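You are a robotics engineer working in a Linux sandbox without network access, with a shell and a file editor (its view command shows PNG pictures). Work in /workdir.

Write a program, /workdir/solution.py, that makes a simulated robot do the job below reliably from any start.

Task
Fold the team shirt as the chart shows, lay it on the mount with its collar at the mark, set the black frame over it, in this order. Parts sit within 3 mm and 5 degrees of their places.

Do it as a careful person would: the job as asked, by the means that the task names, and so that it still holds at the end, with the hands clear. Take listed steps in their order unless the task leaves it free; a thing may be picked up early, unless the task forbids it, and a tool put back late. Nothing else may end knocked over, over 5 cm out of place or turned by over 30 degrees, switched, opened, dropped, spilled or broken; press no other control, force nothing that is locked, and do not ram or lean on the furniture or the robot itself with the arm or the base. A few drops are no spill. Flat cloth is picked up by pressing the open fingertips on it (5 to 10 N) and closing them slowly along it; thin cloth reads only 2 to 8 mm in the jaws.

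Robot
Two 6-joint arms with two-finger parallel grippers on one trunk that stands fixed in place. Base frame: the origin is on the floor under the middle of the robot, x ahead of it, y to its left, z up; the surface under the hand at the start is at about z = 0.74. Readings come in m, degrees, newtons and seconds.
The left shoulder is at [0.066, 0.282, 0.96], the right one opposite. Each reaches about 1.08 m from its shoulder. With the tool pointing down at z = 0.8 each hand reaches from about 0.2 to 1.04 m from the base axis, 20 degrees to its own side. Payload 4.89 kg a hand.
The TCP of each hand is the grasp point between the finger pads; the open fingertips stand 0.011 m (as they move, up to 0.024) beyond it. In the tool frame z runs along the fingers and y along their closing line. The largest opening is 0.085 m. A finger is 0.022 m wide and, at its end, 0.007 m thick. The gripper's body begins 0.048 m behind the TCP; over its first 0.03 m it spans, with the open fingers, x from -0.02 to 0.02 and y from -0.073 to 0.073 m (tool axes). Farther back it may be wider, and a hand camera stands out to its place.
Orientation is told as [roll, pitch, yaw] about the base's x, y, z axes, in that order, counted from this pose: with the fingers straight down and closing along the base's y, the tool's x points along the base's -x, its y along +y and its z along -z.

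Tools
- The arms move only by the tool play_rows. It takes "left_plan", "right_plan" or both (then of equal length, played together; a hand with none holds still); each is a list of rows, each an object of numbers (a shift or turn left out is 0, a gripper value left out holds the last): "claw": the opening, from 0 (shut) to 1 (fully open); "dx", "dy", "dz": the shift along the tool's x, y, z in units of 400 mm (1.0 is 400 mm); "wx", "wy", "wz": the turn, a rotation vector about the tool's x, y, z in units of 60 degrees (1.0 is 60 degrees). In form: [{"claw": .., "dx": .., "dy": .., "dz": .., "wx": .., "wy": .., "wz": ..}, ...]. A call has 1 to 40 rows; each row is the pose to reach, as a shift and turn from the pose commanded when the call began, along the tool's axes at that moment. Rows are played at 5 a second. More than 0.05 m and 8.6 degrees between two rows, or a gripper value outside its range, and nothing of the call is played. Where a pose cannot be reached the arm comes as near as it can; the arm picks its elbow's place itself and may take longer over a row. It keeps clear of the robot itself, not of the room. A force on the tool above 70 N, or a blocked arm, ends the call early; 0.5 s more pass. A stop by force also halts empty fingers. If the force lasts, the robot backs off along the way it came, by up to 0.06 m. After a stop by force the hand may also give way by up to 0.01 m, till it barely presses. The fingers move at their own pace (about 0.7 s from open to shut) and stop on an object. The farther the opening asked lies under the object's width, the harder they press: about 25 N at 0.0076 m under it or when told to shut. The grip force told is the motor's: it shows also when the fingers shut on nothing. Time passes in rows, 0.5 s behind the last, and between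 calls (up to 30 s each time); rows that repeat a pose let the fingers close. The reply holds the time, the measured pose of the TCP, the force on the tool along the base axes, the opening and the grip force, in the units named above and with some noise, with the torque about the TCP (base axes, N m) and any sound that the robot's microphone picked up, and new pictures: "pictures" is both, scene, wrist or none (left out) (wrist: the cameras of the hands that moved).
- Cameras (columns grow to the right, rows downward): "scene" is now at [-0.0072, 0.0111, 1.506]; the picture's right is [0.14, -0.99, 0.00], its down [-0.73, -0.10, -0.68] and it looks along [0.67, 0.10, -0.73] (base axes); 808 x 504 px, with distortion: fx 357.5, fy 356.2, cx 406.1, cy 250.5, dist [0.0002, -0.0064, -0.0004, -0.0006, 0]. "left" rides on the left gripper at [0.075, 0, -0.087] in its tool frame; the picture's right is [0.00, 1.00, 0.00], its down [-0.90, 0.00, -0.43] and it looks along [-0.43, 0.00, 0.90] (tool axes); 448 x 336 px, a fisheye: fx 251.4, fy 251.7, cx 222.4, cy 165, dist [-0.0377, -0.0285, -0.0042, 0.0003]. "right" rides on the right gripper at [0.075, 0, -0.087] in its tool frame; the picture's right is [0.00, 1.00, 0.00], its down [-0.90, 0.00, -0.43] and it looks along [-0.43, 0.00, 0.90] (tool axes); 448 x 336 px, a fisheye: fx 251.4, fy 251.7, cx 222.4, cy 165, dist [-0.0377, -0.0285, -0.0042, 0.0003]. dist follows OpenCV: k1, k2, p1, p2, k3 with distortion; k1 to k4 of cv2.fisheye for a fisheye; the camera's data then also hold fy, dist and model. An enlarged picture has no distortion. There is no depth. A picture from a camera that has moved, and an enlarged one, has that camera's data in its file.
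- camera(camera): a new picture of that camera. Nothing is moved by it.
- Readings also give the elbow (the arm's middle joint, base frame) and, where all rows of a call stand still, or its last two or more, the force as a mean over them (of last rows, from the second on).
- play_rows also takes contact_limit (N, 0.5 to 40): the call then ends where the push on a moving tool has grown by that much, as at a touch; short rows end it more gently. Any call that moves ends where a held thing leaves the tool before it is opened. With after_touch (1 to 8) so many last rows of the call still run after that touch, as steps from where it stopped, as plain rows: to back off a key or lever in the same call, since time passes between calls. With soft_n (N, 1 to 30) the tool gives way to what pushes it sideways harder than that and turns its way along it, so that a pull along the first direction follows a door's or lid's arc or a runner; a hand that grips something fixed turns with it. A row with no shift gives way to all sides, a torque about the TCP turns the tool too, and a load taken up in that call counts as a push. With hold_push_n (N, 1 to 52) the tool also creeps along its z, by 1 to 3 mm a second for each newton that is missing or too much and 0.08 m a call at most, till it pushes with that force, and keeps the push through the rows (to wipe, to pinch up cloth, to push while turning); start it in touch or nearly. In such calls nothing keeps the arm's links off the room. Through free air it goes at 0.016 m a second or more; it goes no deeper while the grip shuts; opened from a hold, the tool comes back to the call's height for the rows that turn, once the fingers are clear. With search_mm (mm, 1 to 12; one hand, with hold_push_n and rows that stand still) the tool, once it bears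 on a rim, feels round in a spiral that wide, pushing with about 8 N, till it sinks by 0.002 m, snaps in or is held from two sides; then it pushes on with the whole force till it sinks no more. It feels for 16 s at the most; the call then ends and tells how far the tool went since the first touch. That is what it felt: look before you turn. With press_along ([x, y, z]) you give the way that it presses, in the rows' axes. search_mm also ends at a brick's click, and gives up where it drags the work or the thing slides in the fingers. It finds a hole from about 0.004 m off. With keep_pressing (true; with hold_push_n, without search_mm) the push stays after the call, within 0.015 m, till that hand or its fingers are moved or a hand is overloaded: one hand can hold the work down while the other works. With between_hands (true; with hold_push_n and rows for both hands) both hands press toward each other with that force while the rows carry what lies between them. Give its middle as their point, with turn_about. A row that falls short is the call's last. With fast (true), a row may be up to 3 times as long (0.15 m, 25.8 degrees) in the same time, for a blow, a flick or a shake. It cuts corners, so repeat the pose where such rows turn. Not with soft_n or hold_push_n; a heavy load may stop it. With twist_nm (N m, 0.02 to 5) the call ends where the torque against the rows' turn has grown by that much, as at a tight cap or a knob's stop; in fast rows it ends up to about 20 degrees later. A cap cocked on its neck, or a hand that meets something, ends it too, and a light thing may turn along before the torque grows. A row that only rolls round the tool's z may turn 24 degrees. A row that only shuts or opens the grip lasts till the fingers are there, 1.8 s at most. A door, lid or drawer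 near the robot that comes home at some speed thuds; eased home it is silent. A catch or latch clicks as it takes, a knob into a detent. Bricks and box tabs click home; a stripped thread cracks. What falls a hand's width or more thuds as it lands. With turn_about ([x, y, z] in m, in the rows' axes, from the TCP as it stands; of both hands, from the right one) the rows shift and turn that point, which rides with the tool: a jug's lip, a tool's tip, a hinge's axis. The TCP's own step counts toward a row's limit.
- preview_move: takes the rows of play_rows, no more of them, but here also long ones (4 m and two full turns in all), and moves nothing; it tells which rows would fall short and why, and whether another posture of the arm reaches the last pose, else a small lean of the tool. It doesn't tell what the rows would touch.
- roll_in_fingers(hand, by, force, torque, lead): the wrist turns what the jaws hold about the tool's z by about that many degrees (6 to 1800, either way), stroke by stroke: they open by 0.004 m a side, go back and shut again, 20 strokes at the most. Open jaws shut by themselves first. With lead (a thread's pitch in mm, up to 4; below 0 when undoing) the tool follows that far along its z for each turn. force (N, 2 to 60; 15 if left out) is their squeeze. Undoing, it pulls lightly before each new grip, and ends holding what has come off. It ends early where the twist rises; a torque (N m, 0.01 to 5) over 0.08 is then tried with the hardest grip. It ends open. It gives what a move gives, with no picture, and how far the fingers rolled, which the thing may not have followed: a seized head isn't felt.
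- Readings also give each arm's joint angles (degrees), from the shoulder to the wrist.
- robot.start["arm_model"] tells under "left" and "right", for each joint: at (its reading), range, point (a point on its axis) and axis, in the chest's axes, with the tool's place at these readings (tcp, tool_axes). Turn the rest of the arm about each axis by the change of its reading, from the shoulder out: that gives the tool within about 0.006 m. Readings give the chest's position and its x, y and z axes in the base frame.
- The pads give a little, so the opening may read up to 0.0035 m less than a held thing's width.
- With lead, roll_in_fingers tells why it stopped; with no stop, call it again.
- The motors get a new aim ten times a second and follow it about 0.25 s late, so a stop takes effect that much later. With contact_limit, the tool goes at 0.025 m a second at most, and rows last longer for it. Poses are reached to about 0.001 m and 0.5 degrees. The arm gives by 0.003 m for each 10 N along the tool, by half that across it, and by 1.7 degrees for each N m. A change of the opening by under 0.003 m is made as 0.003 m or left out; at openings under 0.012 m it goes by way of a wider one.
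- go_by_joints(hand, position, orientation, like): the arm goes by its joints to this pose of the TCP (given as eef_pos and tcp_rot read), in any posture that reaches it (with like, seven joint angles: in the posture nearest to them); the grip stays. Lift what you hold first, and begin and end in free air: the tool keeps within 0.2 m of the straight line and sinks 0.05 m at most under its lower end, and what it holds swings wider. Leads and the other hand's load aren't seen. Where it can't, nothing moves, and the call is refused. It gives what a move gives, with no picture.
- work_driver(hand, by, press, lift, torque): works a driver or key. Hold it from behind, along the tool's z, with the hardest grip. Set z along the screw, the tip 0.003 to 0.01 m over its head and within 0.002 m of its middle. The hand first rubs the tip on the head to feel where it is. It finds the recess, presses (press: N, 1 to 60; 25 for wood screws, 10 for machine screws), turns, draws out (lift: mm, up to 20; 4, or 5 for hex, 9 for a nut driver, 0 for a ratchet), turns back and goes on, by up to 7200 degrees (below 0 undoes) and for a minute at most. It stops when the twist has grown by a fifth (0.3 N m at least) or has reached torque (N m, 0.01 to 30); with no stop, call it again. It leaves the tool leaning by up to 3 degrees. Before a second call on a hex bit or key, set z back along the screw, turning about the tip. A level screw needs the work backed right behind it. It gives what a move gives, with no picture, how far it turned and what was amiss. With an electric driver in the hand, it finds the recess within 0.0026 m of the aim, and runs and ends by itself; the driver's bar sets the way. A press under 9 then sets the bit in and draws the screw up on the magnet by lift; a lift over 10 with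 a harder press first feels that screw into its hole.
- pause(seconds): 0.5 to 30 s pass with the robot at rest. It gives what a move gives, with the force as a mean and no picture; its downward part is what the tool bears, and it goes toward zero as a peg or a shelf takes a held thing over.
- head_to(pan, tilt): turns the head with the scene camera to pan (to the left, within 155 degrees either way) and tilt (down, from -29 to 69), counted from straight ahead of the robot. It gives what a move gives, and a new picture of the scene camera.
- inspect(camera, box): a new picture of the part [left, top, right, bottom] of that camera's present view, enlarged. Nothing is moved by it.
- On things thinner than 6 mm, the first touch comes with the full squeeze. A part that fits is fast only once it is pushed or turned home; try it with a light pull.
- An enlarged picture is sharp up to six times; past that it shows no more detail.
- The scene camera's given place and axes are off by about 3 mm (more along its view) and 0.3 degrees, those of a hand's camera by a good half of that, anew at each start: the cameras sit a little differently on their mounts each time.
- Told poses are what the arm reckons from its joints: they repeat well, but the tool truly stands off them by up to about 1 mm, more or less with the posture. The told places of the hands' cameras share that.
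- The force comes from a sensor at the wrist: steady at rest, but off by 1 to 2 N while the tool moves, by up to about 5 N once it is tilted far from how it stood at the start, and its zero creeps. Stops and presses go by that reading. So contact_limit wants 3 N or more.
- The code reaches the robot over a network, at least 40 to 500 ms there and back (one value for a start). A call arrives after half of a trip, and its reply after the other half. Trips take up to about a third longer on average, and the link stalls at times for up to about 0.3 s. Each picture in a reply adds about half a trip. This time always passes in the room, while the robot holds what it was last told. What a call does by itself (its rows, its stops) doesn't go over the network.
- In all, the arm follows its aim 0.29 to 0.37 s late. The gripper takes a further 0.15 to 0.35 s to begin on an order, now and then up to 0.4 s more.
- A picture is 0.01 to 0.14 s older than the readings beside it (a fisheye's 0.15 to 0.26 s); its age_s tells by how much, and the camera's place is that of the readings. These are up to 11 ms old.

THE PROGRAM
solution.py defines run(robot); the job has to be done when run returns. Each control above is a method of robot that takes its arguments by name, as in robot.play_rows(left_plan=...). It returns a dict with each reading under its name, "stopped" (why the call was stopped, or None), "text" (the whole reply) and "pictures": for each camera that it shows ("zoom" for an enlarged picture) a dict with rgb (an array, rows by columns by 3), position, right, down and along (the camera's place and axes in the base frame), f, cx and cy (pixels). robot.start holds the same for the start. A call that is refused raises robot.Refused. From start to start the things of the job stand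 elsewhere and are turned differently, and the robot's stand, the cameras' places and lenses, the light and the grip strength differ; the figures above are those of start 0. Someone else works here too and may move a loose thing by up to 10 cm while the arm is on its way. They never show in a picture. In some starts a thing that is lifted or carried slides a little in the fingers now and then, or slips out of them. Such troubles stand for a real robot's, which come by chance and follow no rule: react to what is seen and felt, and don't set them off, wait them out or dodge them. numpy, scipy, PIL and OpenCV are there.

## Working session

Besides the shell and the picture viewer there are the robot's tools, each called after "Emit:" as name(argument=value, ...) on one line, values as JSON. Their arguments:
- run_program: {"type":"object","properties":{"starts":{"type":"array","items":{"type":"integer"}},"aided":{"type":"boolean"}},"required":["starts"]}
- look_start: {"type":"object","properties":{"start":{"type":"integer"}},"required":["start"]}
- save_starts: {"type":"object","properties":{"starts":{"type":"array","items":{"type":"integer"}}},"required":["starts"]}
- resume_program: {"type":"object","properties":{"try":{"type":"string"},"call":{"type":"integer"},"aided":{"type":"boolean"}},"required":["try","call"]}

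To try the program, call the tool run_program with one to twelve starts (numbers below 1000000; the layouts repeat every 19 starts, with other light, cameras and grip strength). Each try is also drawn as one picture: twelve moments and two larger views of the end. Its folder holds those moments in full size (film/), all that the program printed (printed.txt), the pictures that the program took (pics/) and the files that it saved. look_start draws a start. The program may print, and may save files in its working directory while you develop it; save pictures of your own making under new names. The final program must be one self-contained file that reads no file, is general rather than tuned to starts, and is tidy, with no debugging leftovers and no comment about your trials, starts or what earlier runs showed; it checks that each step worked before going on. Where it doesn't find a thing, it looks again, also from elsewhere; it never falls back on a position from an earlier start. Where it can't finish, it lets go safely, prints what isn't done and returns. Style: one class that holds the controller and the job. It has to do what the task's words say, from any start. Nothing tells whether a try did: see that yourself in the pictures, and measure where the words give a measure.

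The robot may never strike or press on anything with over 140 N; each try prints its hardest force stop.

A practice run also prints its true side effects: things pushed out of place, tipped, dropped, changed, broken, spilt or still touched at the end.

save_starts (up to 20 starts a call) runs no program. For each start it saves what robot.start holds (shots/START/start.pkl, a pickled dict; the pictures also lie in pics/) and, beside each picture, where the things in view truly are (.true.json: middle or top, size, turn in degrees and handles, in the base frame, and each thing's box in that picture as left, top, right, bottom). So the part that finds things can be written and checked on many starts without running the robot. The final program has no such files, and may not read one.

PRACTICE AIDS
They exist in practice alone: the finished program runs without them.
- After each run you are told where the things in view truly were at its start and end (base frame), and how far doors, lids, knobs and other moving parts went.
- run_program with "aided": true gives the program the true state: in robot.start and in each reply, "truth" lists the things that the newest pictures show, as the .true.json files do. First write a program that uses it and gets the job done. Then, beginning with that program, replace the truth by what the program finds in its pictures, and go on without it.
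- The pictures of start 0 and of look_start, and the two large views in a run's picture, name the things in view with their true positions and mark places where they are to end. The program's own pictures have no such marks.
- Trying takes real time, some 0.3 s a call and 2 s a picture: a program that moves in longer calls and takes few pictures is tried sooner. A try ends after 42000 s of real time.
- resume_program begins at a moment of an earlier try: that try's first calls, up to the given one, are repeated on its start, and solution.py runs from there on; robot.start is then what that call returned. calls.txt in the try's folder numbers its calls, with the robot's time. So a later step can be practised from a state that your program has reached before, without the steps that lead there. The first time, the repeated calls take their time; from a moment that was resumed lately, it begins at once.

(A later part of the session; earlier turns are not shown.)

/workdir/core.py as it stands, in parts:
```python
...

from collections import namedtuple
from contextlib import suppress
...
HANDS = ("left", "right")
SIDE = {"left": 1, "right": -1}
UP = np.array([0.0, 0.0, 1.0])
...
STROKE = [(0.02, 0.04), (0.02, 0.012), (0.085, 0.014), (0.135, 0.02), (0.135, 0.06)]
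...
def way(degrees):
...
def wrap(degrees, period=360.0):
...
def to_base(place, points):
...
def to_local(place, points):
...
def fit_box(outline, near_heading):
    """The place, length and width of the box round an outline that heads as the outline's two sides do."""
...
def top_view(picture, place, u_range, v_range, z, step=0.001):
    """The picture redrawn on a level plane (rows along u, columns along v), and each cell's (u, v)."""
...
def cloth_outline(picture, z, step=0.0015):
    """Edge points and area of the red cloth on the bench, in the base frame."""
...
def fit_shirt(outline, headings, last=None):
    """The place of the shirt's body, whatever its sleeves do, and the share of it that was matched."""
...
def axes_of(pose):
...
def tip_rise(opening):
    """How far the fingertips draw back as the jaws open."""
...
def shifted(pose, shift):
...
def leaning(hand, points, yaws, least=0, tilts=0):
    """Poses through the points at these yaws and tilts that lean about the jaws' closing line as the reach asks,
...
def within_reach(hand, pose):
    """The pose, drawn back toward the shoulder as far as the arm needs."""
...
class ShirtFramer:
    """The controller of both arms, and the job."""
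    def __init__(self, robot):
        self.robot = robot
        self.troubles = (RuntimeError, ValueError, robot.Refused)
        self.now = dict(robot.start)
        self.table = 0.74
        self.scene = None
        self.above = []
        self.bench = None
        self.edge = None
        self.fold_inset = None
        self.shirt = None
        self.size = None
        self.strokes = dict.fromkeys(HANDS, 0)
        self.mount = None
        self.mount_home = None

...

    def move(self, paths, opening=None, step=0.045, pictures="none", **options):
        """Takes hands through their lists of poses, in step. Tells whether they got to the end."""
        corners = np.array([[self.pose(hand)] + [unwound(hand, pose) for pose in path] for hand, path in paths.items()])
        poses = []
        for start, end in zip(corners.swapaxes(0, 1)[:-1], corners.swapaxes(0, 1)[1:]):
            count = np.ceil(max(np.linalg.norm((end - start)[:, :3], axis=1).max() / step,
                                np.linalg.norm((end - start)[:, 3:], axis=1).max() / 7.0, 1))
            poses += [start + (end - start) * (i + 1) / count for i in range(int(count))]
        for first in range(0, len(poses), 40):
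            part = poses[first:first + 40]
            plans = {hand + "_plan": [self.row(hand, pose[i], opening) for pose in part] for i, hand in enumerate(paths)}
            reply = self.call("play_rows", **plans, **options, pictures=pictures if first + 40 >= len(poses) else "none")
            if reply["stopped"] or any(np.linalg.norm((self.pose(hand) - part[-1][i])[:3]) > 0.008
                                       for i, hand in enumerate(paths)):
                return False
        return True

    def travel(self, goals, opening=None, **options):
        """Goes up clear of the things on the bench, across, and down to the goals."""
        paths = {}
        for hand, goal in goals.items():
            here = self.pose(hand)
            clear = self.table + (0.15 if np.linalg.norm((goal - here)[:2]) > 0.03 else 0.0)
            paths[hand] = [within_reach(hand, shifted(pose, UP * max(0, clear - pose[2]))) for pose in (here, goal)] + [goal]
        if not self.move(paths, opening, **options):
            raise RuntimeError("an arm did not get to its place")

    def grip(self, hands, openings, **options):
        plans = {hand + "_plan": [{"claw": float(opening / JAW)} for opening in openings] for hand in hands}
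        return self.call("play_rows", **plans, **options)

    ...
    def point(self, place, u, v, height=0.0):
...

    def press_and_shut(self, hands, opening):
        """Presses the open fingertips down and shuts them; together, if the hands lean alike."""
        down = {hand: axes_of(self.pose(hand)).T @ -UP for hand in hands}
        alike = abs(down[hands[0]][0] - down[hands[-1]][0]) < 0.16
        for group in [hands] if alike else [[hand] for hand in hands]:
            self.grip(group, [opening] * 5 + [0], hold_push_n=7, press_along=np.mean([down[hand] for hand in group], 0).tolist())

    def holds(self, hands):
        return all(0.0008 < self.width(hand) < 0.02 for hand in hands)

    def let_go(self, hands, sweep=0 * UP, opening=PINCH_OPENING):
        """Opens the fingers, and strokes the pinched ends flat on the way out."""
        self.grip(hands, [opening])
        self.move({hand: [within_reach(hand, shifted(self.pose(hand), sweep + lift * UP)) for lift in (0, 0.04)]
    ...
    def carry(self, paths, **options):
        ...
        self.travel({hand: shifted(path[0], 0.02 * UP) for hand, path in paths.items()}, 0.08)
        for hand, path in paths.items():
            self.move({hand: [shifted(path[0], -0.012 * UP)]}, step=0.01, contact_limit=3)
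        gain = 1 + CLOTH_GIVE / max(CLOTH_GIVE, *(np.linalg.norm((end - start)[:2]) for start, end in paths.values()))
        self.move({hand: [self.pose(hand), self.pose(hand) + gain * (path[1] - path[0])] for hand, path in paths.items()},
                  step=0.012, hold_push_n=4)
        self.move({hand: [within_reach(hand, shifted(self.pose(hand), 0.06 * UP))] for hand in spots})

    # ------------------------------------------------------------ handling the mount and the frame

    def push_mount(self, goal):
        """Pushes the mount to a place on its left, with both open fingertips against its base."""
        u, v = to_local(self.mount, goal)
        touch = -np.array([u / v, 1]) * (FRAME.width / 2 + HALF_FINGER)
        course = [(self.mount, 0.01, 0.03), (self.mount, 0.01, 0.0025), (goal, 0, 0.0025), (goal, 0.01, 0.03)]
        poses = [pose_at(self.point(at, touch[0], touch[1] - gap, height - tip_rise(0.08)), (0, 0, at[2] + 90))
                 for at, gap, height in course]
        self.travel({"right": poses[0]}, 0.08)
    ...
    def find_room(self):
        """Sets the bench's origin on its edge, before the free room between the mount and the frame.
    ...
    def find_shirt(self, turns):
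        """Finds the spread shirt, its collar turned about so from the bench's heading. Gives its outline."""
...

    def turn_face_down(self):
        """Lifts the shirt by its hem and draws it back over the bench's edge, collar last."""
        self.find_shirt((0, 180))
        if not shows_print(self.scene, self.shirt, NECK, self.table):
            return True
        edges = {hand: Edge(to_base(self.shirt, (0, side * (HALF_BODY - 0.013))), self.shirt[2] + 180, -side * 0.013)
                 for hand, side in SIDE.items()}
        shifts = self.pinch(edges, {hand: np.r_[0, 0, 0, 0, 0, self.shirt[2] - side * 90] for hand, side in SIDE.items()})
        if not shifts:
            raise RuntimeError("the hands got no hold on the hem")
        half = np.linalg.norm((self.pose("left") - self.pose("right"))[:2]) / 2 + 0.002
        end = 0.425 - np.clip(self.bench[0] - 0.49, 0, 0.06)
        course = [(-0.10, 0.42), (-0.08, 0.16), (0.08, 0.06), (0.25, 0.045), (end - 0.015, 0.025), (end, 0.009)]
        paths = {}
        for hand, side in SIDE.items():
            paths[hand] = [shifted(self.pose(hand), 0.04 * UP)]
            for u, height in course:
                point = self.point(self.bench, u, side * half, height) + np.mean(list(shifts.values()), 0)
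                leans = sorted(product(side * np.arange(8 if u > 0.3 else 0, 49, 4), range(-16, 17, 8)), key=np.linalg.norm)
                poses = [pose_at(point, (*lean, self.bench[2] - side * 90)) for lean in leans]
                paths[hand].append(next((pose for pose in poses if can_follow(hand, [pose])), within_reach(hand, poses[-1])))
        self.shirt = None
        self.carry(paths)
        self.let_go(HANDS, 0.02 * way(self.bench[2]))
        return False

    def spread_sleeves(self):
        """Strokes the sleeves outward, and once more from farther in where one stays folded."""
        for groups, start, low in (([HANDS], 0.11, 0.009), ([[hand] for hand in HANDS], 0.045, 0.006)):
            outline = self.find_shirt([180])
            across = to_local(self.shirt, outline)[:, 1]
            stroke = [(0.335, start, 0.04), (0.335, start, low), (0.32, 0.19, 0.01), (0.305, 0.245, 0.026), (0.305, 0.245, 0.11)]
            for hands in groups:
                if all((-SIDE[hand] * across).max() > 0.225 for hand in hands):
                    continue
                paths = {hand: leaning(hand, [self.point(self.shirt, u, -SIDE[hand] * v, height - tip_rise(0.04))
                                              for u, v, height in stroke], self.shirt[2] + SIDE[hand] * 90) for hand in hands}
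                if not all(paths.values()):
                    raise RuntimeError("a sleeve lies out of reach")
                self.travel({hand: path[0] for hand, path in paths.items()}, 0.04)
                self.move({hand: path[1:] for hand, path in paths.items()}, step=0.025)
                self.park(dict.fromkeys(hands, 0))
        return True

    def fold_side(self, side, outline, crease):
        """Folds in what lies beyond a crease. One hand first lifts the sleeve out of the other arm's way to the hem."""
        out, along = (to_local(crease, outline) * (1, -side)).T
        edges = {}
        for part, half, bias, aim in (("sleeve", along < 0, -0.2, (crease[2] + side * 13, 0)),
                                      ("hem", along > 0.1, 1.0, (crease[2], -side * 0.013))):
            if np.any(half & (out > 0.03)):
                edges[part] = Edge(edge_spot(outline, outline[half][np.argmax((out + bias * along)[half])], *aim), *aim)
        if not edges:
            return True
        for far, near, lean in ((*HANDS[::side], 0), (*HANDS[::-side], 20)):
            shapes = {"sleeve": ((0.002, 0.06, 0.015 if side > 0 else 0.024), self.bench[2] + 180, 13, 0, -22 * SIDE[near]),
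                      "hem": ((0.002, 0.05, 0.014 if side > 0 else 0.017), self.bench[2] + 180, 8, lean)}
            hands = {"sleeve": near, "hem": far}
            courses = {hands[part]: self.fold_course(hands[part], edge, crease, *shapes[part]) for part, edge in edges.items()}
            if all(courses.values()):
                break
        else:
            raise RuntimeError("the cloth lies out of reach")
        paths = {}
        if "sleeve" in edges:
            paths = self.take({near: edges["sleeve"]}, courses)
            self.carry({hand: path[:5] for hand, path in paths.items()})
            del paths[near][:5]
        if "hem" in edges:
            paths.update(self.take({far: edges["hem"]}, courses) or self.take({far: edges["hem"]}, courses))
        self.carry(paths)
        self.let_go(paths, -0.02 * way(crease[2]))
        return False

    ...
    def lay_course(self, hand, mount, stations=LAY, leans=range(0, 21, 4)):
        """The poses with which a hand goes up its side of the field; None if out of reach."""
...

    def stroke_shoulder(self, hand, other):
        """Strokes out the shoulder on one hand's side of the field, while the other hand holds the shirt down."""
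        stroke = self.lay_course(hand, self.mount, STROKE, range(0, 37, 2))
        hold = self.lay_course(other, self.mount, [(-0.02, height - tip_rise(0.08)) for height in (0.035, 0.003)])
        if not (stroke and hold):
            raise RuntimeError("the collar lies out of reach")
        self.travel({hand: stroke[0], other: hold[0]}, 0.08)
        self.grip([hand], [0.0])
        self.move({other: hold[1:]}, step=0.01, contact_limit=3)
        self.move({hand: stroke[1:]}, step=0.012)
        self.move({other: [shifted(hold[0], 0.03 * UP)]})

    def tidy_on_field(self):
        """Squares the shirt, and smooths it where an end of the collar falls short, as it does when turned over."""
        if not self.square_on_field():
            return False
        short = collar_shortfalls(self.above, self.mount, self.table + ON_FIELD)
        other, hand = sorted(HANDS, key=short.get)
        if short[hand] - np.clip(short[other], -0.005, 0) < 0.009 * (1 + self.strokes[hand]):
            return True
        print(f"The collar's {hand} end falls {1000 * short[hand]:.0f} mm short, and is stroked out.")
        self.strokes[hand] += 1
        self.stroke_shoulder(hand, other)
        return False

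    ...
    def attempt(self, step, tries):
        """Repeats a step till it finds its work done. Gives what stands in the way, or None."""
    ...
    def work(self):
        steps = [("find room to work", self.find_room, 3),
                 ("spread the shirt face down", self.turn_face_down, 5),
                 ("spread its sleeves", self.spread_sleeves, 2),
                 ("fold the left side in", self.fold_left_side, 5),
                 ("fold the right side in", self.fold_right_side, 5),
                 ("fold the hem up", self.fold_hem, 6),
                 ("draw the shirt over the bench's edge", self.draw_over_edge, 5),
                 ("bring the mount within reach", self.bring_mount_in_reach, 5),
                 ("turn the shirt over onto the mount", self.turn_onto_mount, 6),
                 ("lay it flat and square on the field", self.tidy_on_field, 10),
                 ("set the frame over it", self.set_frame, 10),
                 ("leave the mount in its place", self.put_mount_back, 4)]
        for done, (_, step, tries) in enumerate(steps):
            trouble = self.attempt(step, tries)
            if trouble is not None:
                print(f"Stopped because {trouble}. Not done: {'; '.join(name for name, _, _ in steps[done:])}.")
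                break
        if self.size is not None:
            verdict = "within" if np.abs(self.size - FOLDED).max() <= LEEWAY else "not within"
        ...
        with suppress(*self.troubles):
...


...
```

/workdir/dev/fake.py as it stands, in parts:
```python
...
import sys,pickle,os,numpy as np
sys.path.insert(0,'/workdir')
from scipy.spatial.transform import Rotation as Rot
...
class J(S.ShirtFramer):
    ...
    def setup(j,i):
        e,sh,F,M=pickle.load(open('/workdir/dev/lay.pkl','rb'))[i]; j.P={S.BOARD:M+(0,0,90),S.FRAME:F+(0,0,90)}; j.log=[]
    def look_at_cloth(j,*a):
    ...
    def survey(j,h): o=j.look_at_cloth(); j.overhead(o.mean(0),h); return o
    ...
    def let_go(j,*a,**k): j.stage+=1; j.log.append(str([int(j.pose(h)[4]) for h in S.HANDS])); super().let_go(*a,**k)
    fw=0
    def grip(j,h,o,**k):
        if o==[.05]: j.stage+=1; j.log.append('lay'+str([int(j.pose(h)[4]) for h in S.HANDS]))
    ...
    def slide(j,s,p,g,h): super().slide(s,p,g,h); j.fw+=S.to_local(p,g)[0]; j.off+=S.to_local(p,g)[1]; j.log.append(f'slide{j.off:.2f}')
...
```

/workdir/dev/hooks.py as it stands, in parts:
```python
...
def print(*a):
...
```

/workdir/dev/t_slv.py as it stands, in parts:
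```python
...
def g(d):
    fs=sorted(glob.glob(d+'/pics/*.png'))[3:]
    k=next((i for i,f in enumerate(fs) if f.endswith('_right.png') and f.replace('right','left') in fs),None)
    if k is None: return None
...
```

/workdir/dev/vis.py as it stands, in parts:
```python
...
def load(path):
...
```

View /tmp/m.png

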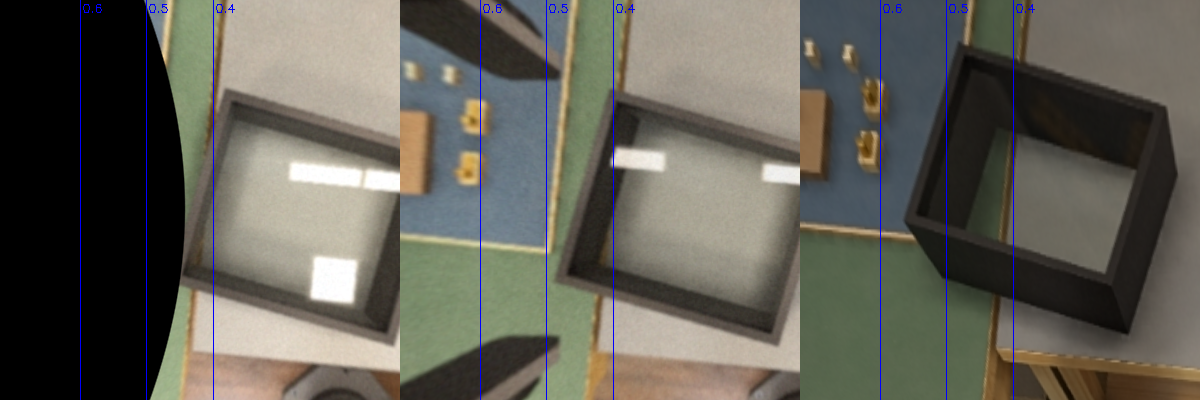

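```bash
cd /workdir && python3 - <<'E'
s=open('core.py').read()
def rep(a,b):
    global s
    assert s.count(a)==1,a
    s=s.replace(a,b)
def between(a,b,new):
    global s
    i=s.index(a); j=s.index(b,i); s=s[:i]+new+s[j:]
rep('from collections import namedtuple','from collections import Counter, namedtuple')
rep('self.strokes = dict.fromkeys(HANDS, 0)','self.strokes = Counter()')
between('    def travel(','    def grip(','''    def travel(self, goals, opening=None):
        """Goes up clear of the things on the bench and across, and feels its way down to the goals."""
        paths = {}
        for hand, goal in goals.items():
            here = self.pose(hand)
            clear = self.table + (0.15 if np.linalg.norm((goal - here)[:2]) > 0.03 else 0.0)
            paths[hand] = [within_reach(hand, shifted(pose, UP * max(0, lowest - pose[2])))
                           for pose, lowest in ((here, clear), (goal, clear), (goal, self.table + 0.125))]
        low = {hand: [goal] for hand, goal in goals.items() if goal[2] < paths[hand][-1][2]}
        if not self.move(paths, opening) or low and not self.move(low, step=0.02, contact_limit=8):
            raise RuntimeError("an arm did not get to its place")

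''')
rep('def move(self, paths, opening=None, step=0.045, pictures="none", **options):','def move(self, paths, opening=None, step=0.045, **options):')
rep('**plans, **options, pictures=pictures if first + 40 >= len(poses) else "none")','**plans, **options)')
between('    def press_and_shut(','    def holds(','''    def press_and_shut(self, hands, opening):
        """Presses the open fingertips down, by 7 N more than the wrists read free, and shuts them.

        Hands that lean alike do it together.
        """
        down = {hand: axes_of(self.pose(hand)).T @ -UP for hand in hands}
        alike = abs(down[hands[0]][0] - down[hands[-1]][0]) < 0.16
        for group in [hands] if alike else [[hand] for hand in hands]:
            push = 7 + float(np.clip(np.mean([self.now[hand + "_contact_force"][2] for hand in group]), -1, 4))
            along = np.mean([down[hand] for hand in group], 0).tolist()
            self.grip(group, [opening] * 9 + [0], hold_push_n=push, press_along=along)

''')
rep('''    # ------------------------------------------------------------ handling the mount and the frame
''','''    def stroke(self, courses, presses, opening, step):
        """Takes fingertips along their courses over the cloth, while a hand with a way down in presses holds it."""
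        if not all({**courses, **presses}.values()):
            raise RuntimeError("the cloth lies out of reach")
        self.travel({hand: path[0] for hand, path in {**courses, **presses}.items()}, 0.08)
        self.grip(courses, [opening])
        for hand, path in presses.items():
            self.move({hand: path[1:]}, step=0.01, contact_limit=3)
            self.grip([hand], [0.08] * 3, hold_push_n=5, keep_pressing=True)
        self.move({hand: path[1:] for hand, path in courses.items()}, step=step)
        for hand, path in presses.items():
            self.move({hand: path[:1]})

    # ------------------------------------------------------------ handling the mount and the frame
''')
between('    def spread_sleeves(','    def fold_side(','''    def spread_sleeves(self):
        """Strokes the sleeves outward. One that stays folded is stroked again, from farther in, with the shirt held.

        A shirt that has come to lie aside is first drawn back to the middle.
        """
        def course(hand, stations, opening):
            points = [self.point(self.shirt, u, -SIDE[hand] * v, height - tip_rise(opening)) for u, v, height in stations]
            return leaning(hand, points, self.shirt[2] + SIDE[hand] * 90)

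        outline = self.find_shirt([180])
        chest = np.r_[to_base(self.shirt, (0.25, 0)), wrap(self.shirt[2] - 180)]
        ahead, aside = to_local(self.bench, chest)
        if abs(aside) > 0.035:
            goal = np.r_[to_base(self.bench, (ahead, 0)), self.bench[2]]
            self.slide({hand: (0, side * 0.09, 0) for hand, side in SIDE.items()}, chest, goal, 0.008)
            return False
        folded = [hand for hand, side in SIDE.items() if (side * to_local(chest, outline)[:, 1]).max() < 0.235]
        if not folded or self.strokes["sleeves"] == 4:
            return True
        hands, start, low = (folded[:1], 0.045, 0.006) if self.strokes["sleeves"] else (folded, 0.11, 0.009)
        outward = [(0.335, start, 0.04), (0.335, start, low), (0.32, 0.19, 0.01), (0.305, 0.245, 0.026), (0.305, 0.245, 0.11)]
        press = [(0.31, 0.12, 0.04), (0.31, 0.12, -0.004)]
        self.strokes["sleeves"] += 1
        self.stroke({hand: course(hand, outward, 0.04) for hand in hands},
                    {hand: course(hand, press, 0.08) for hand in HANDS if hand not in hands}, 0.04, 0.025)
        return False

''')
between('    def stroke_shoulder(','    def tidy_on_field(','')
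rep('''        self.stroke_shoulder(hand, other)
''','''        press = [(-0.02, height - tip_rise(0.08)) for height in (0.045, 0.003)]
        self.stroke({hand: self.lay_course(hand, self.mount, STROKE, range(0, 37, 2))},
                    {other: self.lay_course(other, self.mount, press)}, 0.0, 0.012)
''')
rep('''        self.carry(paths)
        self.let_go(paths, -0.02 * way(crease[2]))''','''        if lean and len(paths) == 2:  # the hem goes ahead, as the sleeve's hand has to pass its wrist
            paths = {near: [self.pose(near)] * 3 + paths[near], far: paths[far] + paths[far][-1:] * 3}
        self.carry(paths)
        self.let_go(paths, -0.02 * way(crease[2]))''')
rep('self.spread_sleeves, 2)','self.spread_sleeves, 8)')
open('core.py','w').write(s)
E
grep -n "travel(" core.py | grep -v "def travel" | cut -c1-150 | grep -E "=|step"; grep -n "pictures=" core.py | cut -c1-120
(for k in "0 1 2 3 4" "5 6 7 8 9" "10 11 12 13 14" "15 16 17 18"; do OMP_NUM_THREADS=1 python3 dev/fake.py $k & done; wait) 2>&1 | grep -cE "Stopped|REACH|Error|Setback"
cat > dev/x16.py <<'E'
def dev(robot):
    j=ShirtFramer(robot)
    for step,n in ((j.find_room,1),(j.spread_sleeves,8),(j.fold_left_side,3),(j.fold_right_side,3)):
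        if step==j.find_room:
            j.bench=np.array([.59,-.095,-6.]); continue
        print('NOTE',step.__name__,j.attempt(step,n))
    fit_box(j.survey(.008),-6)
E
python3 - <<'E'
import sys; sys.path[:0]=['/workdir','/workdir/dev']
from core import *
import vis
class R: start={}; Refused=KeyError
class J(ShirtFramer):
    def views(s): s.scene=vis.load('/workdir/dev/keep/026_start1037/pics/035_scene.png'); yield s.scene
    def zoom(s,p): return s.scene
j=J(R); print(j.find_room(),j.bench)
s=open('/workdir/dev/x16.py').read().replace('[.59,-.095,-6.]',str(j.bench.round(4).tolist())); open('/workdir/dev/x16.py','w').write(s)
for n in ('053','064','071'):
    o=cloth_outline(vis.load(f'/workdir/dev/keep/026_start1037/pics/{n}_zoom.png'),.743)[0]; sh,share=fit_shirt(o,[j.bench[2]+180]); print(sh,share,to_local(j.bench,to_base(sh,(.25,0))))
E
./mk x16; cp core.py dev/core_028.py
```

```text
594:            self.above.append(self.grip([hand], [JAW], pictures="wrist")["pictures"][hand])
625:            pictures = self.grip(edges, [opening], pictures="wrist")["pictures"]
0
True [ 0.57573117 -0.10940593 -5.77503048]
[ 9.61823277e-01 -1.44362763e-01  1.76566396e+02] 0.6930320150659134 [ 0.13785873 -0.00614333]
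[ 9.61798860e-01 -1.44360511e-01  1.76555066e+02] 0.7005649717514124 [ 0.1378322  -0.00609416]
[ 9.28705297e-01 -1.31988025e-01  1.58081150e+02] 0.6026365348399246 [0.11331324 0.08256207]
```

Emit:
resume_program(try="026_start1037", call=51)

```text
start 1037: the program ran to its end; ended at 247 s after 65 calls; force stops 0; side effects: none; picture: runs/028_start1037/film.png
truly, at the start (base frame, m): red team shirt middle [0.834, -0.197, 0.742], its own corners (two of the hem, then the upper outer ends) [[0.61, -0.02, 0.742], [0.595, -0.352, 0.742], [0.937, -0.454, 0.743], [0.96, 0.05, 0.743]], the middle of its top edge [1.037, -0.206, 0.742], 100% lying open; black box frame middle [0.825, 0.265, 0.78], turned 164.0 degrees
truly, at the end (base frame, m): red team shirt middle [0.731, -0.13, 0.747], its own corners (two of the hem, then the upper outer ends) [[0.958, -0.109, 0.76], [0.954, -0.173, 0.756], [0.633, -0.065, 0.764], [0.632, -0.155, 0.754]], the middle of its top edge [0.541, -0.117, 0.717], 49% lying open; black box frame middle [0.802, 0.33, 0.78], turned 163.0 degrees
```

Emit:
resume_program(try="026_start1037", call=57)

```text
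start 1037: the program ran to its end; ended at 287 s after 74 calls; force stops 0; side effects: none; picture: runs/029_start1037/film.png
truly, at the start (base frame, m): red team shirt middle [0.834, -0.197, 0.742], its own corners (two of the hem, then the upper outer ends) [[0.61, -0.02, 0.742], [0.595, -0.352, 0.742], [0.937, -0.454, 0.743], [0.96, 0.05, 0.743]], the middle of its top edge [1.037, -0.206, 0.742], 100% lying open; black box frame middle [0.825, 0.265, 0.78], turned 164.0 degrees
truly, at the end (base frame, m): red team shirt middle [0.702, -0.104, 0.745], its own corners (two of the hem, then the upper outer ends) [[0.924, -0.095, 0.754], [0.925, -0.155, 0.755], [0.604, -0.032, 0.77], [0.6, -0.121, 0.758]], the middle of its top edge [0.55, -0.098, 0.679], 46% lying open; black box frame middle [0.802, 0.33, 0.78], turned 163.0 degrees
```

```bash
cd /workdir; for r in 028 029; do echo == $r; grep -E "NOTE|Setback|No hold|ODD|Error|FIT|press_and|^#[0-9]* play_rows (grip<)?(stroke|slide)" runs/${r}_start1037/log.txt | sed -e 's/wall=[0-9]*//' -e 's/play_rows //' -e 's/<attempt[a-z<_]*//' -e 's/STOP stopped in row \([0-9]*\)[^|]*/STOP\1 /' -e 's/ r\[[^]]*\]//g' | cut -c1-150; done; python3 - <<'E'
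import sys,glob; sys.path[:0]=['/workdir','/workdir/dev']
from core import *
import vis
rows=[]
for r in ('028','029'):
    fs=sorted(glob.glob(f'runs/{r}_start1037/pics/*zoom.png')); print(len(fs))
    pick=fs[:3]+fs[-1:]
    rows.append(np.hstack([top_view(vis.load(f),(0.74,-.07,0),(-.27,.27),(-.33,.33),.743,.002)[0][::-1,::-1,::-1][:270,:330] for f in pick]))
cv2.imwrite('/tmp/m.png',np.vstack(rows))
E
```

```text
== 028
#6 grip<stroke<spread_sleeves t=120.7  | l [0.6342,-0.0143,0.8011] F[0.1,0.1,0.6] w0.0397 g0.2
#7 stroke<spread_sleeves t=123.3  STOP5 | r [0.6458,-0.2456,0.7547] F[-0.1,-1.1,2.4] w0.0803 g0.8
#8 grip<stroke<spread_sleeves t=124.7  ODD ['right_still pressing with:5'] | r [0.6458,-0.2456,0.7544] F[-0.2,-0.9,4.8] w0.0803 g1.8
#9 stroke<spread_sleeves t=128.1  ODD ['right_still pressing with:5'] | l [0.6715,0.1189,0.8721] F[0.3,0.0,0.3] w0.0397 g0.0
#10 stroke<spread_sleeves t=129.2  | r [0.6448,-0.2459,0.7908] F[0.6,-1.0,-0.2] w0.08 g0.1
NOTE spread_sleeves None
#22 grip<press_and_shut<pinch<take t=153.0  | r [0.6494,0.1112,0.7653] F[0.9,-1.1,6.4] w0.0024 g42.1
#29 grip<press_and_shut<pinch<take t=170.6  | l [0.9525,0.0031,0.7694] F[-0.7,-0.5,7.2] w0.0029 g42.0
NOTE fold_left_side None
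   FIT [ 0.7546 -0.1838  5.2026] [0.4828 0.3383]
#44 grip<press_and_shut<pinch<take t=201.2  | l [0.6256,-0.3472,0.7686] F[1.3,1.5,6.6] w0.0019 g42.0
#51 grip<press_and_shut<pinch<take t=216.8  | r [0.9367,-0.2855,0.7655] F[0.0,0.8,6.1] w0.0024 g41.8
   FIT [ 0.7509 -0.135  -4.3028] [0.4762 0.1755]
NOTE fold_right_side None
   FIT [ 0.7506 -0.1303 -4.2237] [0.4292 0.1736]
== 029
#6 slide<spread_sleeves t=136.8  STOP4 | l [0.7305,0.0446,0.7566] F[0.4,0.8,2.8] w0.08 g0.1
#7 slide<spread_sleeves t=138.9  STOP4 | r [0.6636,-0.1221,0.7548] F[0.1,-0.9,1.7] w0.0803 g0.7
#8 slide<spread_sleeves t=141.4  | l [0.697,-0.0321,0.7562] F[0.7,1.8,4.7] w0.0803 g1.2 | r [0.6804,-0.2115,0.7547] F[-0.1,1.1,5.0] w0.0803 g2.0
#9 slide<spread_sleeves t=142.6  | l [0.6965,-0.033,0.814] F[0.3,-0.4,0.0] w0.0795 g0.0 | r [0.6802,-0.2118,0.8133] F[0.4,-1.1,-0.8] w0.08 g0.1
#15 grip<stroke<spread_sleeves t=158.1  | l [0.6107,0.011,0.8019] F[0.3,-0.2,0.1] w0.0397 g0.1
#16 stroke<spread_sleeves t=160.7  STOP5 | r [0.6129,-0.2205,0.7548] F[0.4,-0.6,2.3] w0.0803 g0.7
#17 grip<stroke<spread_sleeves t=162.0  ODD ['right_still pressing with:5'] | r [0.613,-0.2205,0.7545] F[0.1,-0.6,4.6] w0.0803 g1.3
#18 stroke<spread_sleeves t=165.4  ODD ['right_still pressing with:5'] | l [0.6526,0.143,0.872] F[0.5,0.0,-0.1] w0.0397 g0.1
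#19 stroke<spread_sleeves t=166.5  | r [0.6122,-0.2204,0.7907] F[1.1,-0.9,-0.2] w0.08 g0.1
NOTE spread_sleeves None
#31 grip<press_and_shut<pinch<take t=194.7  | r [0.6318,0.1311,0.7653] F[0.3,-2.1,8.1] w0.0029 g20.2
#38 grip<press_and_shut<pinch<take t=211.0  | l [0.9309,0.0215,0.7691] F[0.6,-0.9,7.1] w0.0024 g41.8
NOTE fold_left_side None
   FIT [ 0.7313 -0.1579  6.9726] [0.4605 0.3449]
#53 grip<press_and_shut<pinch<take t=241.3  | l [0.5832,-0.3331,0.7678] F[1.0,1.4,7.6] w0.0019 g41.6
#60 grip<press_and_shut<pinch<take t=257.8  | r [0.9047,-0.2658,0.7654] F[0.5,1.1,5.4] w0.0024 g41.9
   FIT [ 0.7284 -0.1095 -4.1656] [0.4558 0.1842]
NOTE fold_right_side None
   FIT [ 0.7396 -0.1063 -4.6681] [0.3889 0.1819]
7
8
```

View /tmp/m.png

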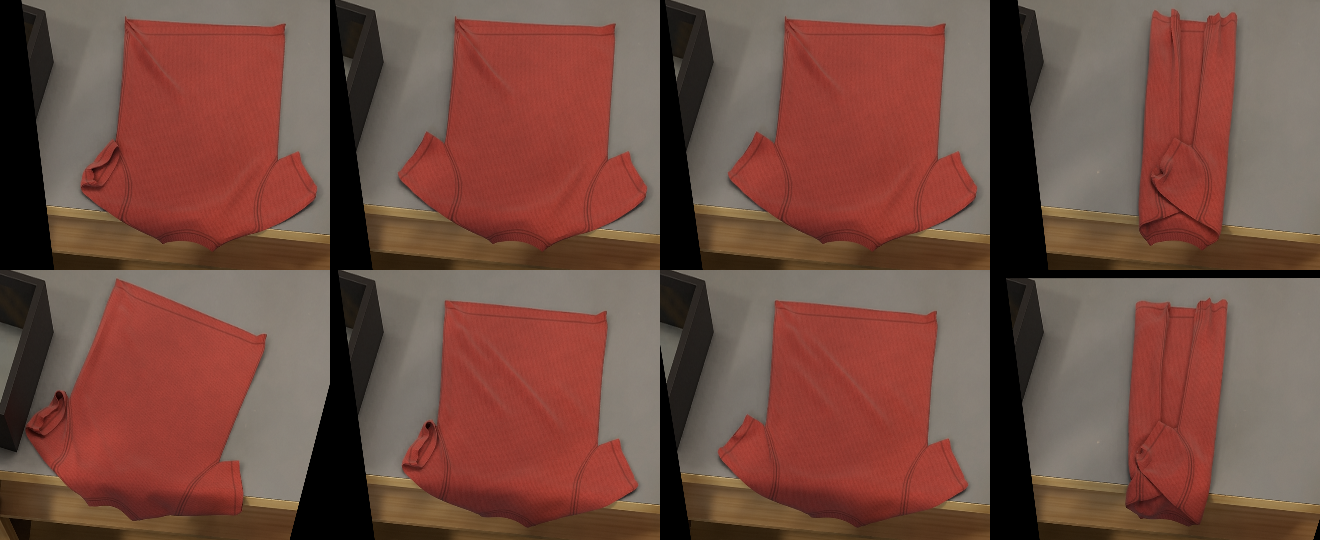

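```bash
cd /workdir && python3 - <<'E'
s=open('core.py').read()
def rep(a,b):
    global s
    assert s.count(a)==1,a
    s=s.replace(a,b)
rep('''        end = 0.425 - np.clip(self.bench[0] - 0.49, 0, 0.06)
''','''        end = self.hem_distance() - 0.025
''')
rep('''    def turn_face_down(self):''','''    def hem_distance(self):
        """How far from the bench's edge the hem of the turned shirt is to lie: less where the bench stands far off."""
        return 0.45 - np.clip(self.bench[0] - 0.49, 0, 0.06)

    def turn_face_down(self):''')
rep('''        ahead, aside = to_local(self.bench, chest)
        if abs(aside) > 0.035:
            goal = np.r_[to_base(self.bench, (ahead, 0)), self.bench[2]]
''','''        goal = np.r_[to_base(self.bench, (self.hem_distance() - 0.25, 0)), self.bench[2]]
        if np.linalg.norm((goal - chest)[:2]) > 0.04:
''')
open('core.py','w').write(s)
E
(for k in "0 1 2 3 4" "5 6 7 8 9" "10 11 12 13 14" "15 16 17 18"; do OMP_NUM_THREADS=1 python3 dev/fake.py $k & done; wait) 2>&1 | grep -cE "Stopped|REACH|Error|Setback"; cp core.py solution.py; cp core.py dev/core_030.py; OMP_NUM_THREADS=1 python3 dev/fin.py 26 5 laid 1026 1038 1039 1041 1042 1043 1044 1056 1057 1060
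```

```text
0
```

View /tmp/m.png

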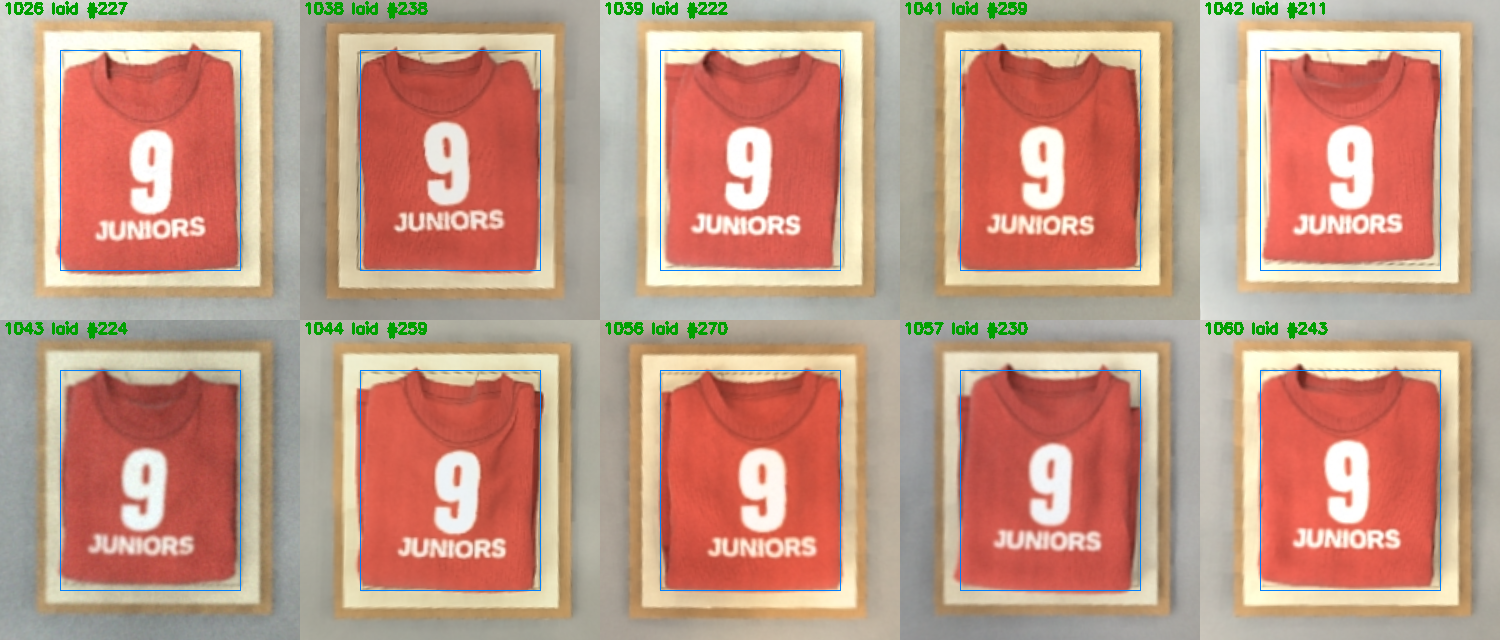

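```bash
cd /workdir && cat > /tmp/t.py <<'E'
import sys,glob; sys.path[:0]=['/workdir','/workdir/dev']
from core import *
import vis
from multiprocessing import Pool
class R: start={}; Refused=KeyError
def g(d):
    fs=sorted(glob.glob(d+'/pics/*.png'))[3:]
    k=next(i for i,f in enumerate(fs) if f.endswith('_right.png') and f.replace('right','left') in fs)
    sc=[f for f in fs[:k] if f.endswith('scene.png')][-1]; z=[f for f in fs[k:] if f.endswith('zoom.png')][2]
    class J(ShirtFramer):
        def views(s): s.scene=vis.load(sc); yield s.scene
        def zoom(s,p): return s.scene
    j=J(R); j.find_room()
    sh,_=fit_shirt(cloth_outline(vis.load(z),.743)[0],[j.bench[2]+180])
    return tuple(int(x) for x in 1000*(to_local(j.bench,to_base(sh,(.25,0)))-(j.hem_distance()-.25,0)))
print(Pool(8).map(g,sorted(glob.glob('/workdir/dev/keep/02[346]_*'))))
E
OMP_NUM_THREADS=1 python3 /tmp/t.py; cmp core.py solution.py
```

```text
[(4, -10), (1, 5), (9, 0), (1, -1), (0, -11), (9, 3), (6, 4), (2, -1), (-5, -1), (14, 3), (4, 0), (-1, 5), (0, -2), (4, 6), (8, 0), (6, 0), (7, 1), (2, -1), (2, -1), (7, -1), (-1, 1), (4, 0), (7, -2), (6, -3), (-3, 2), (-2, -6), (1, 4), (5, 7), (7, -3), (-1, 4), (6, 2), (3, 0), (-11, 21), (-1, 0), (3, 6), (6, 4)]
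```

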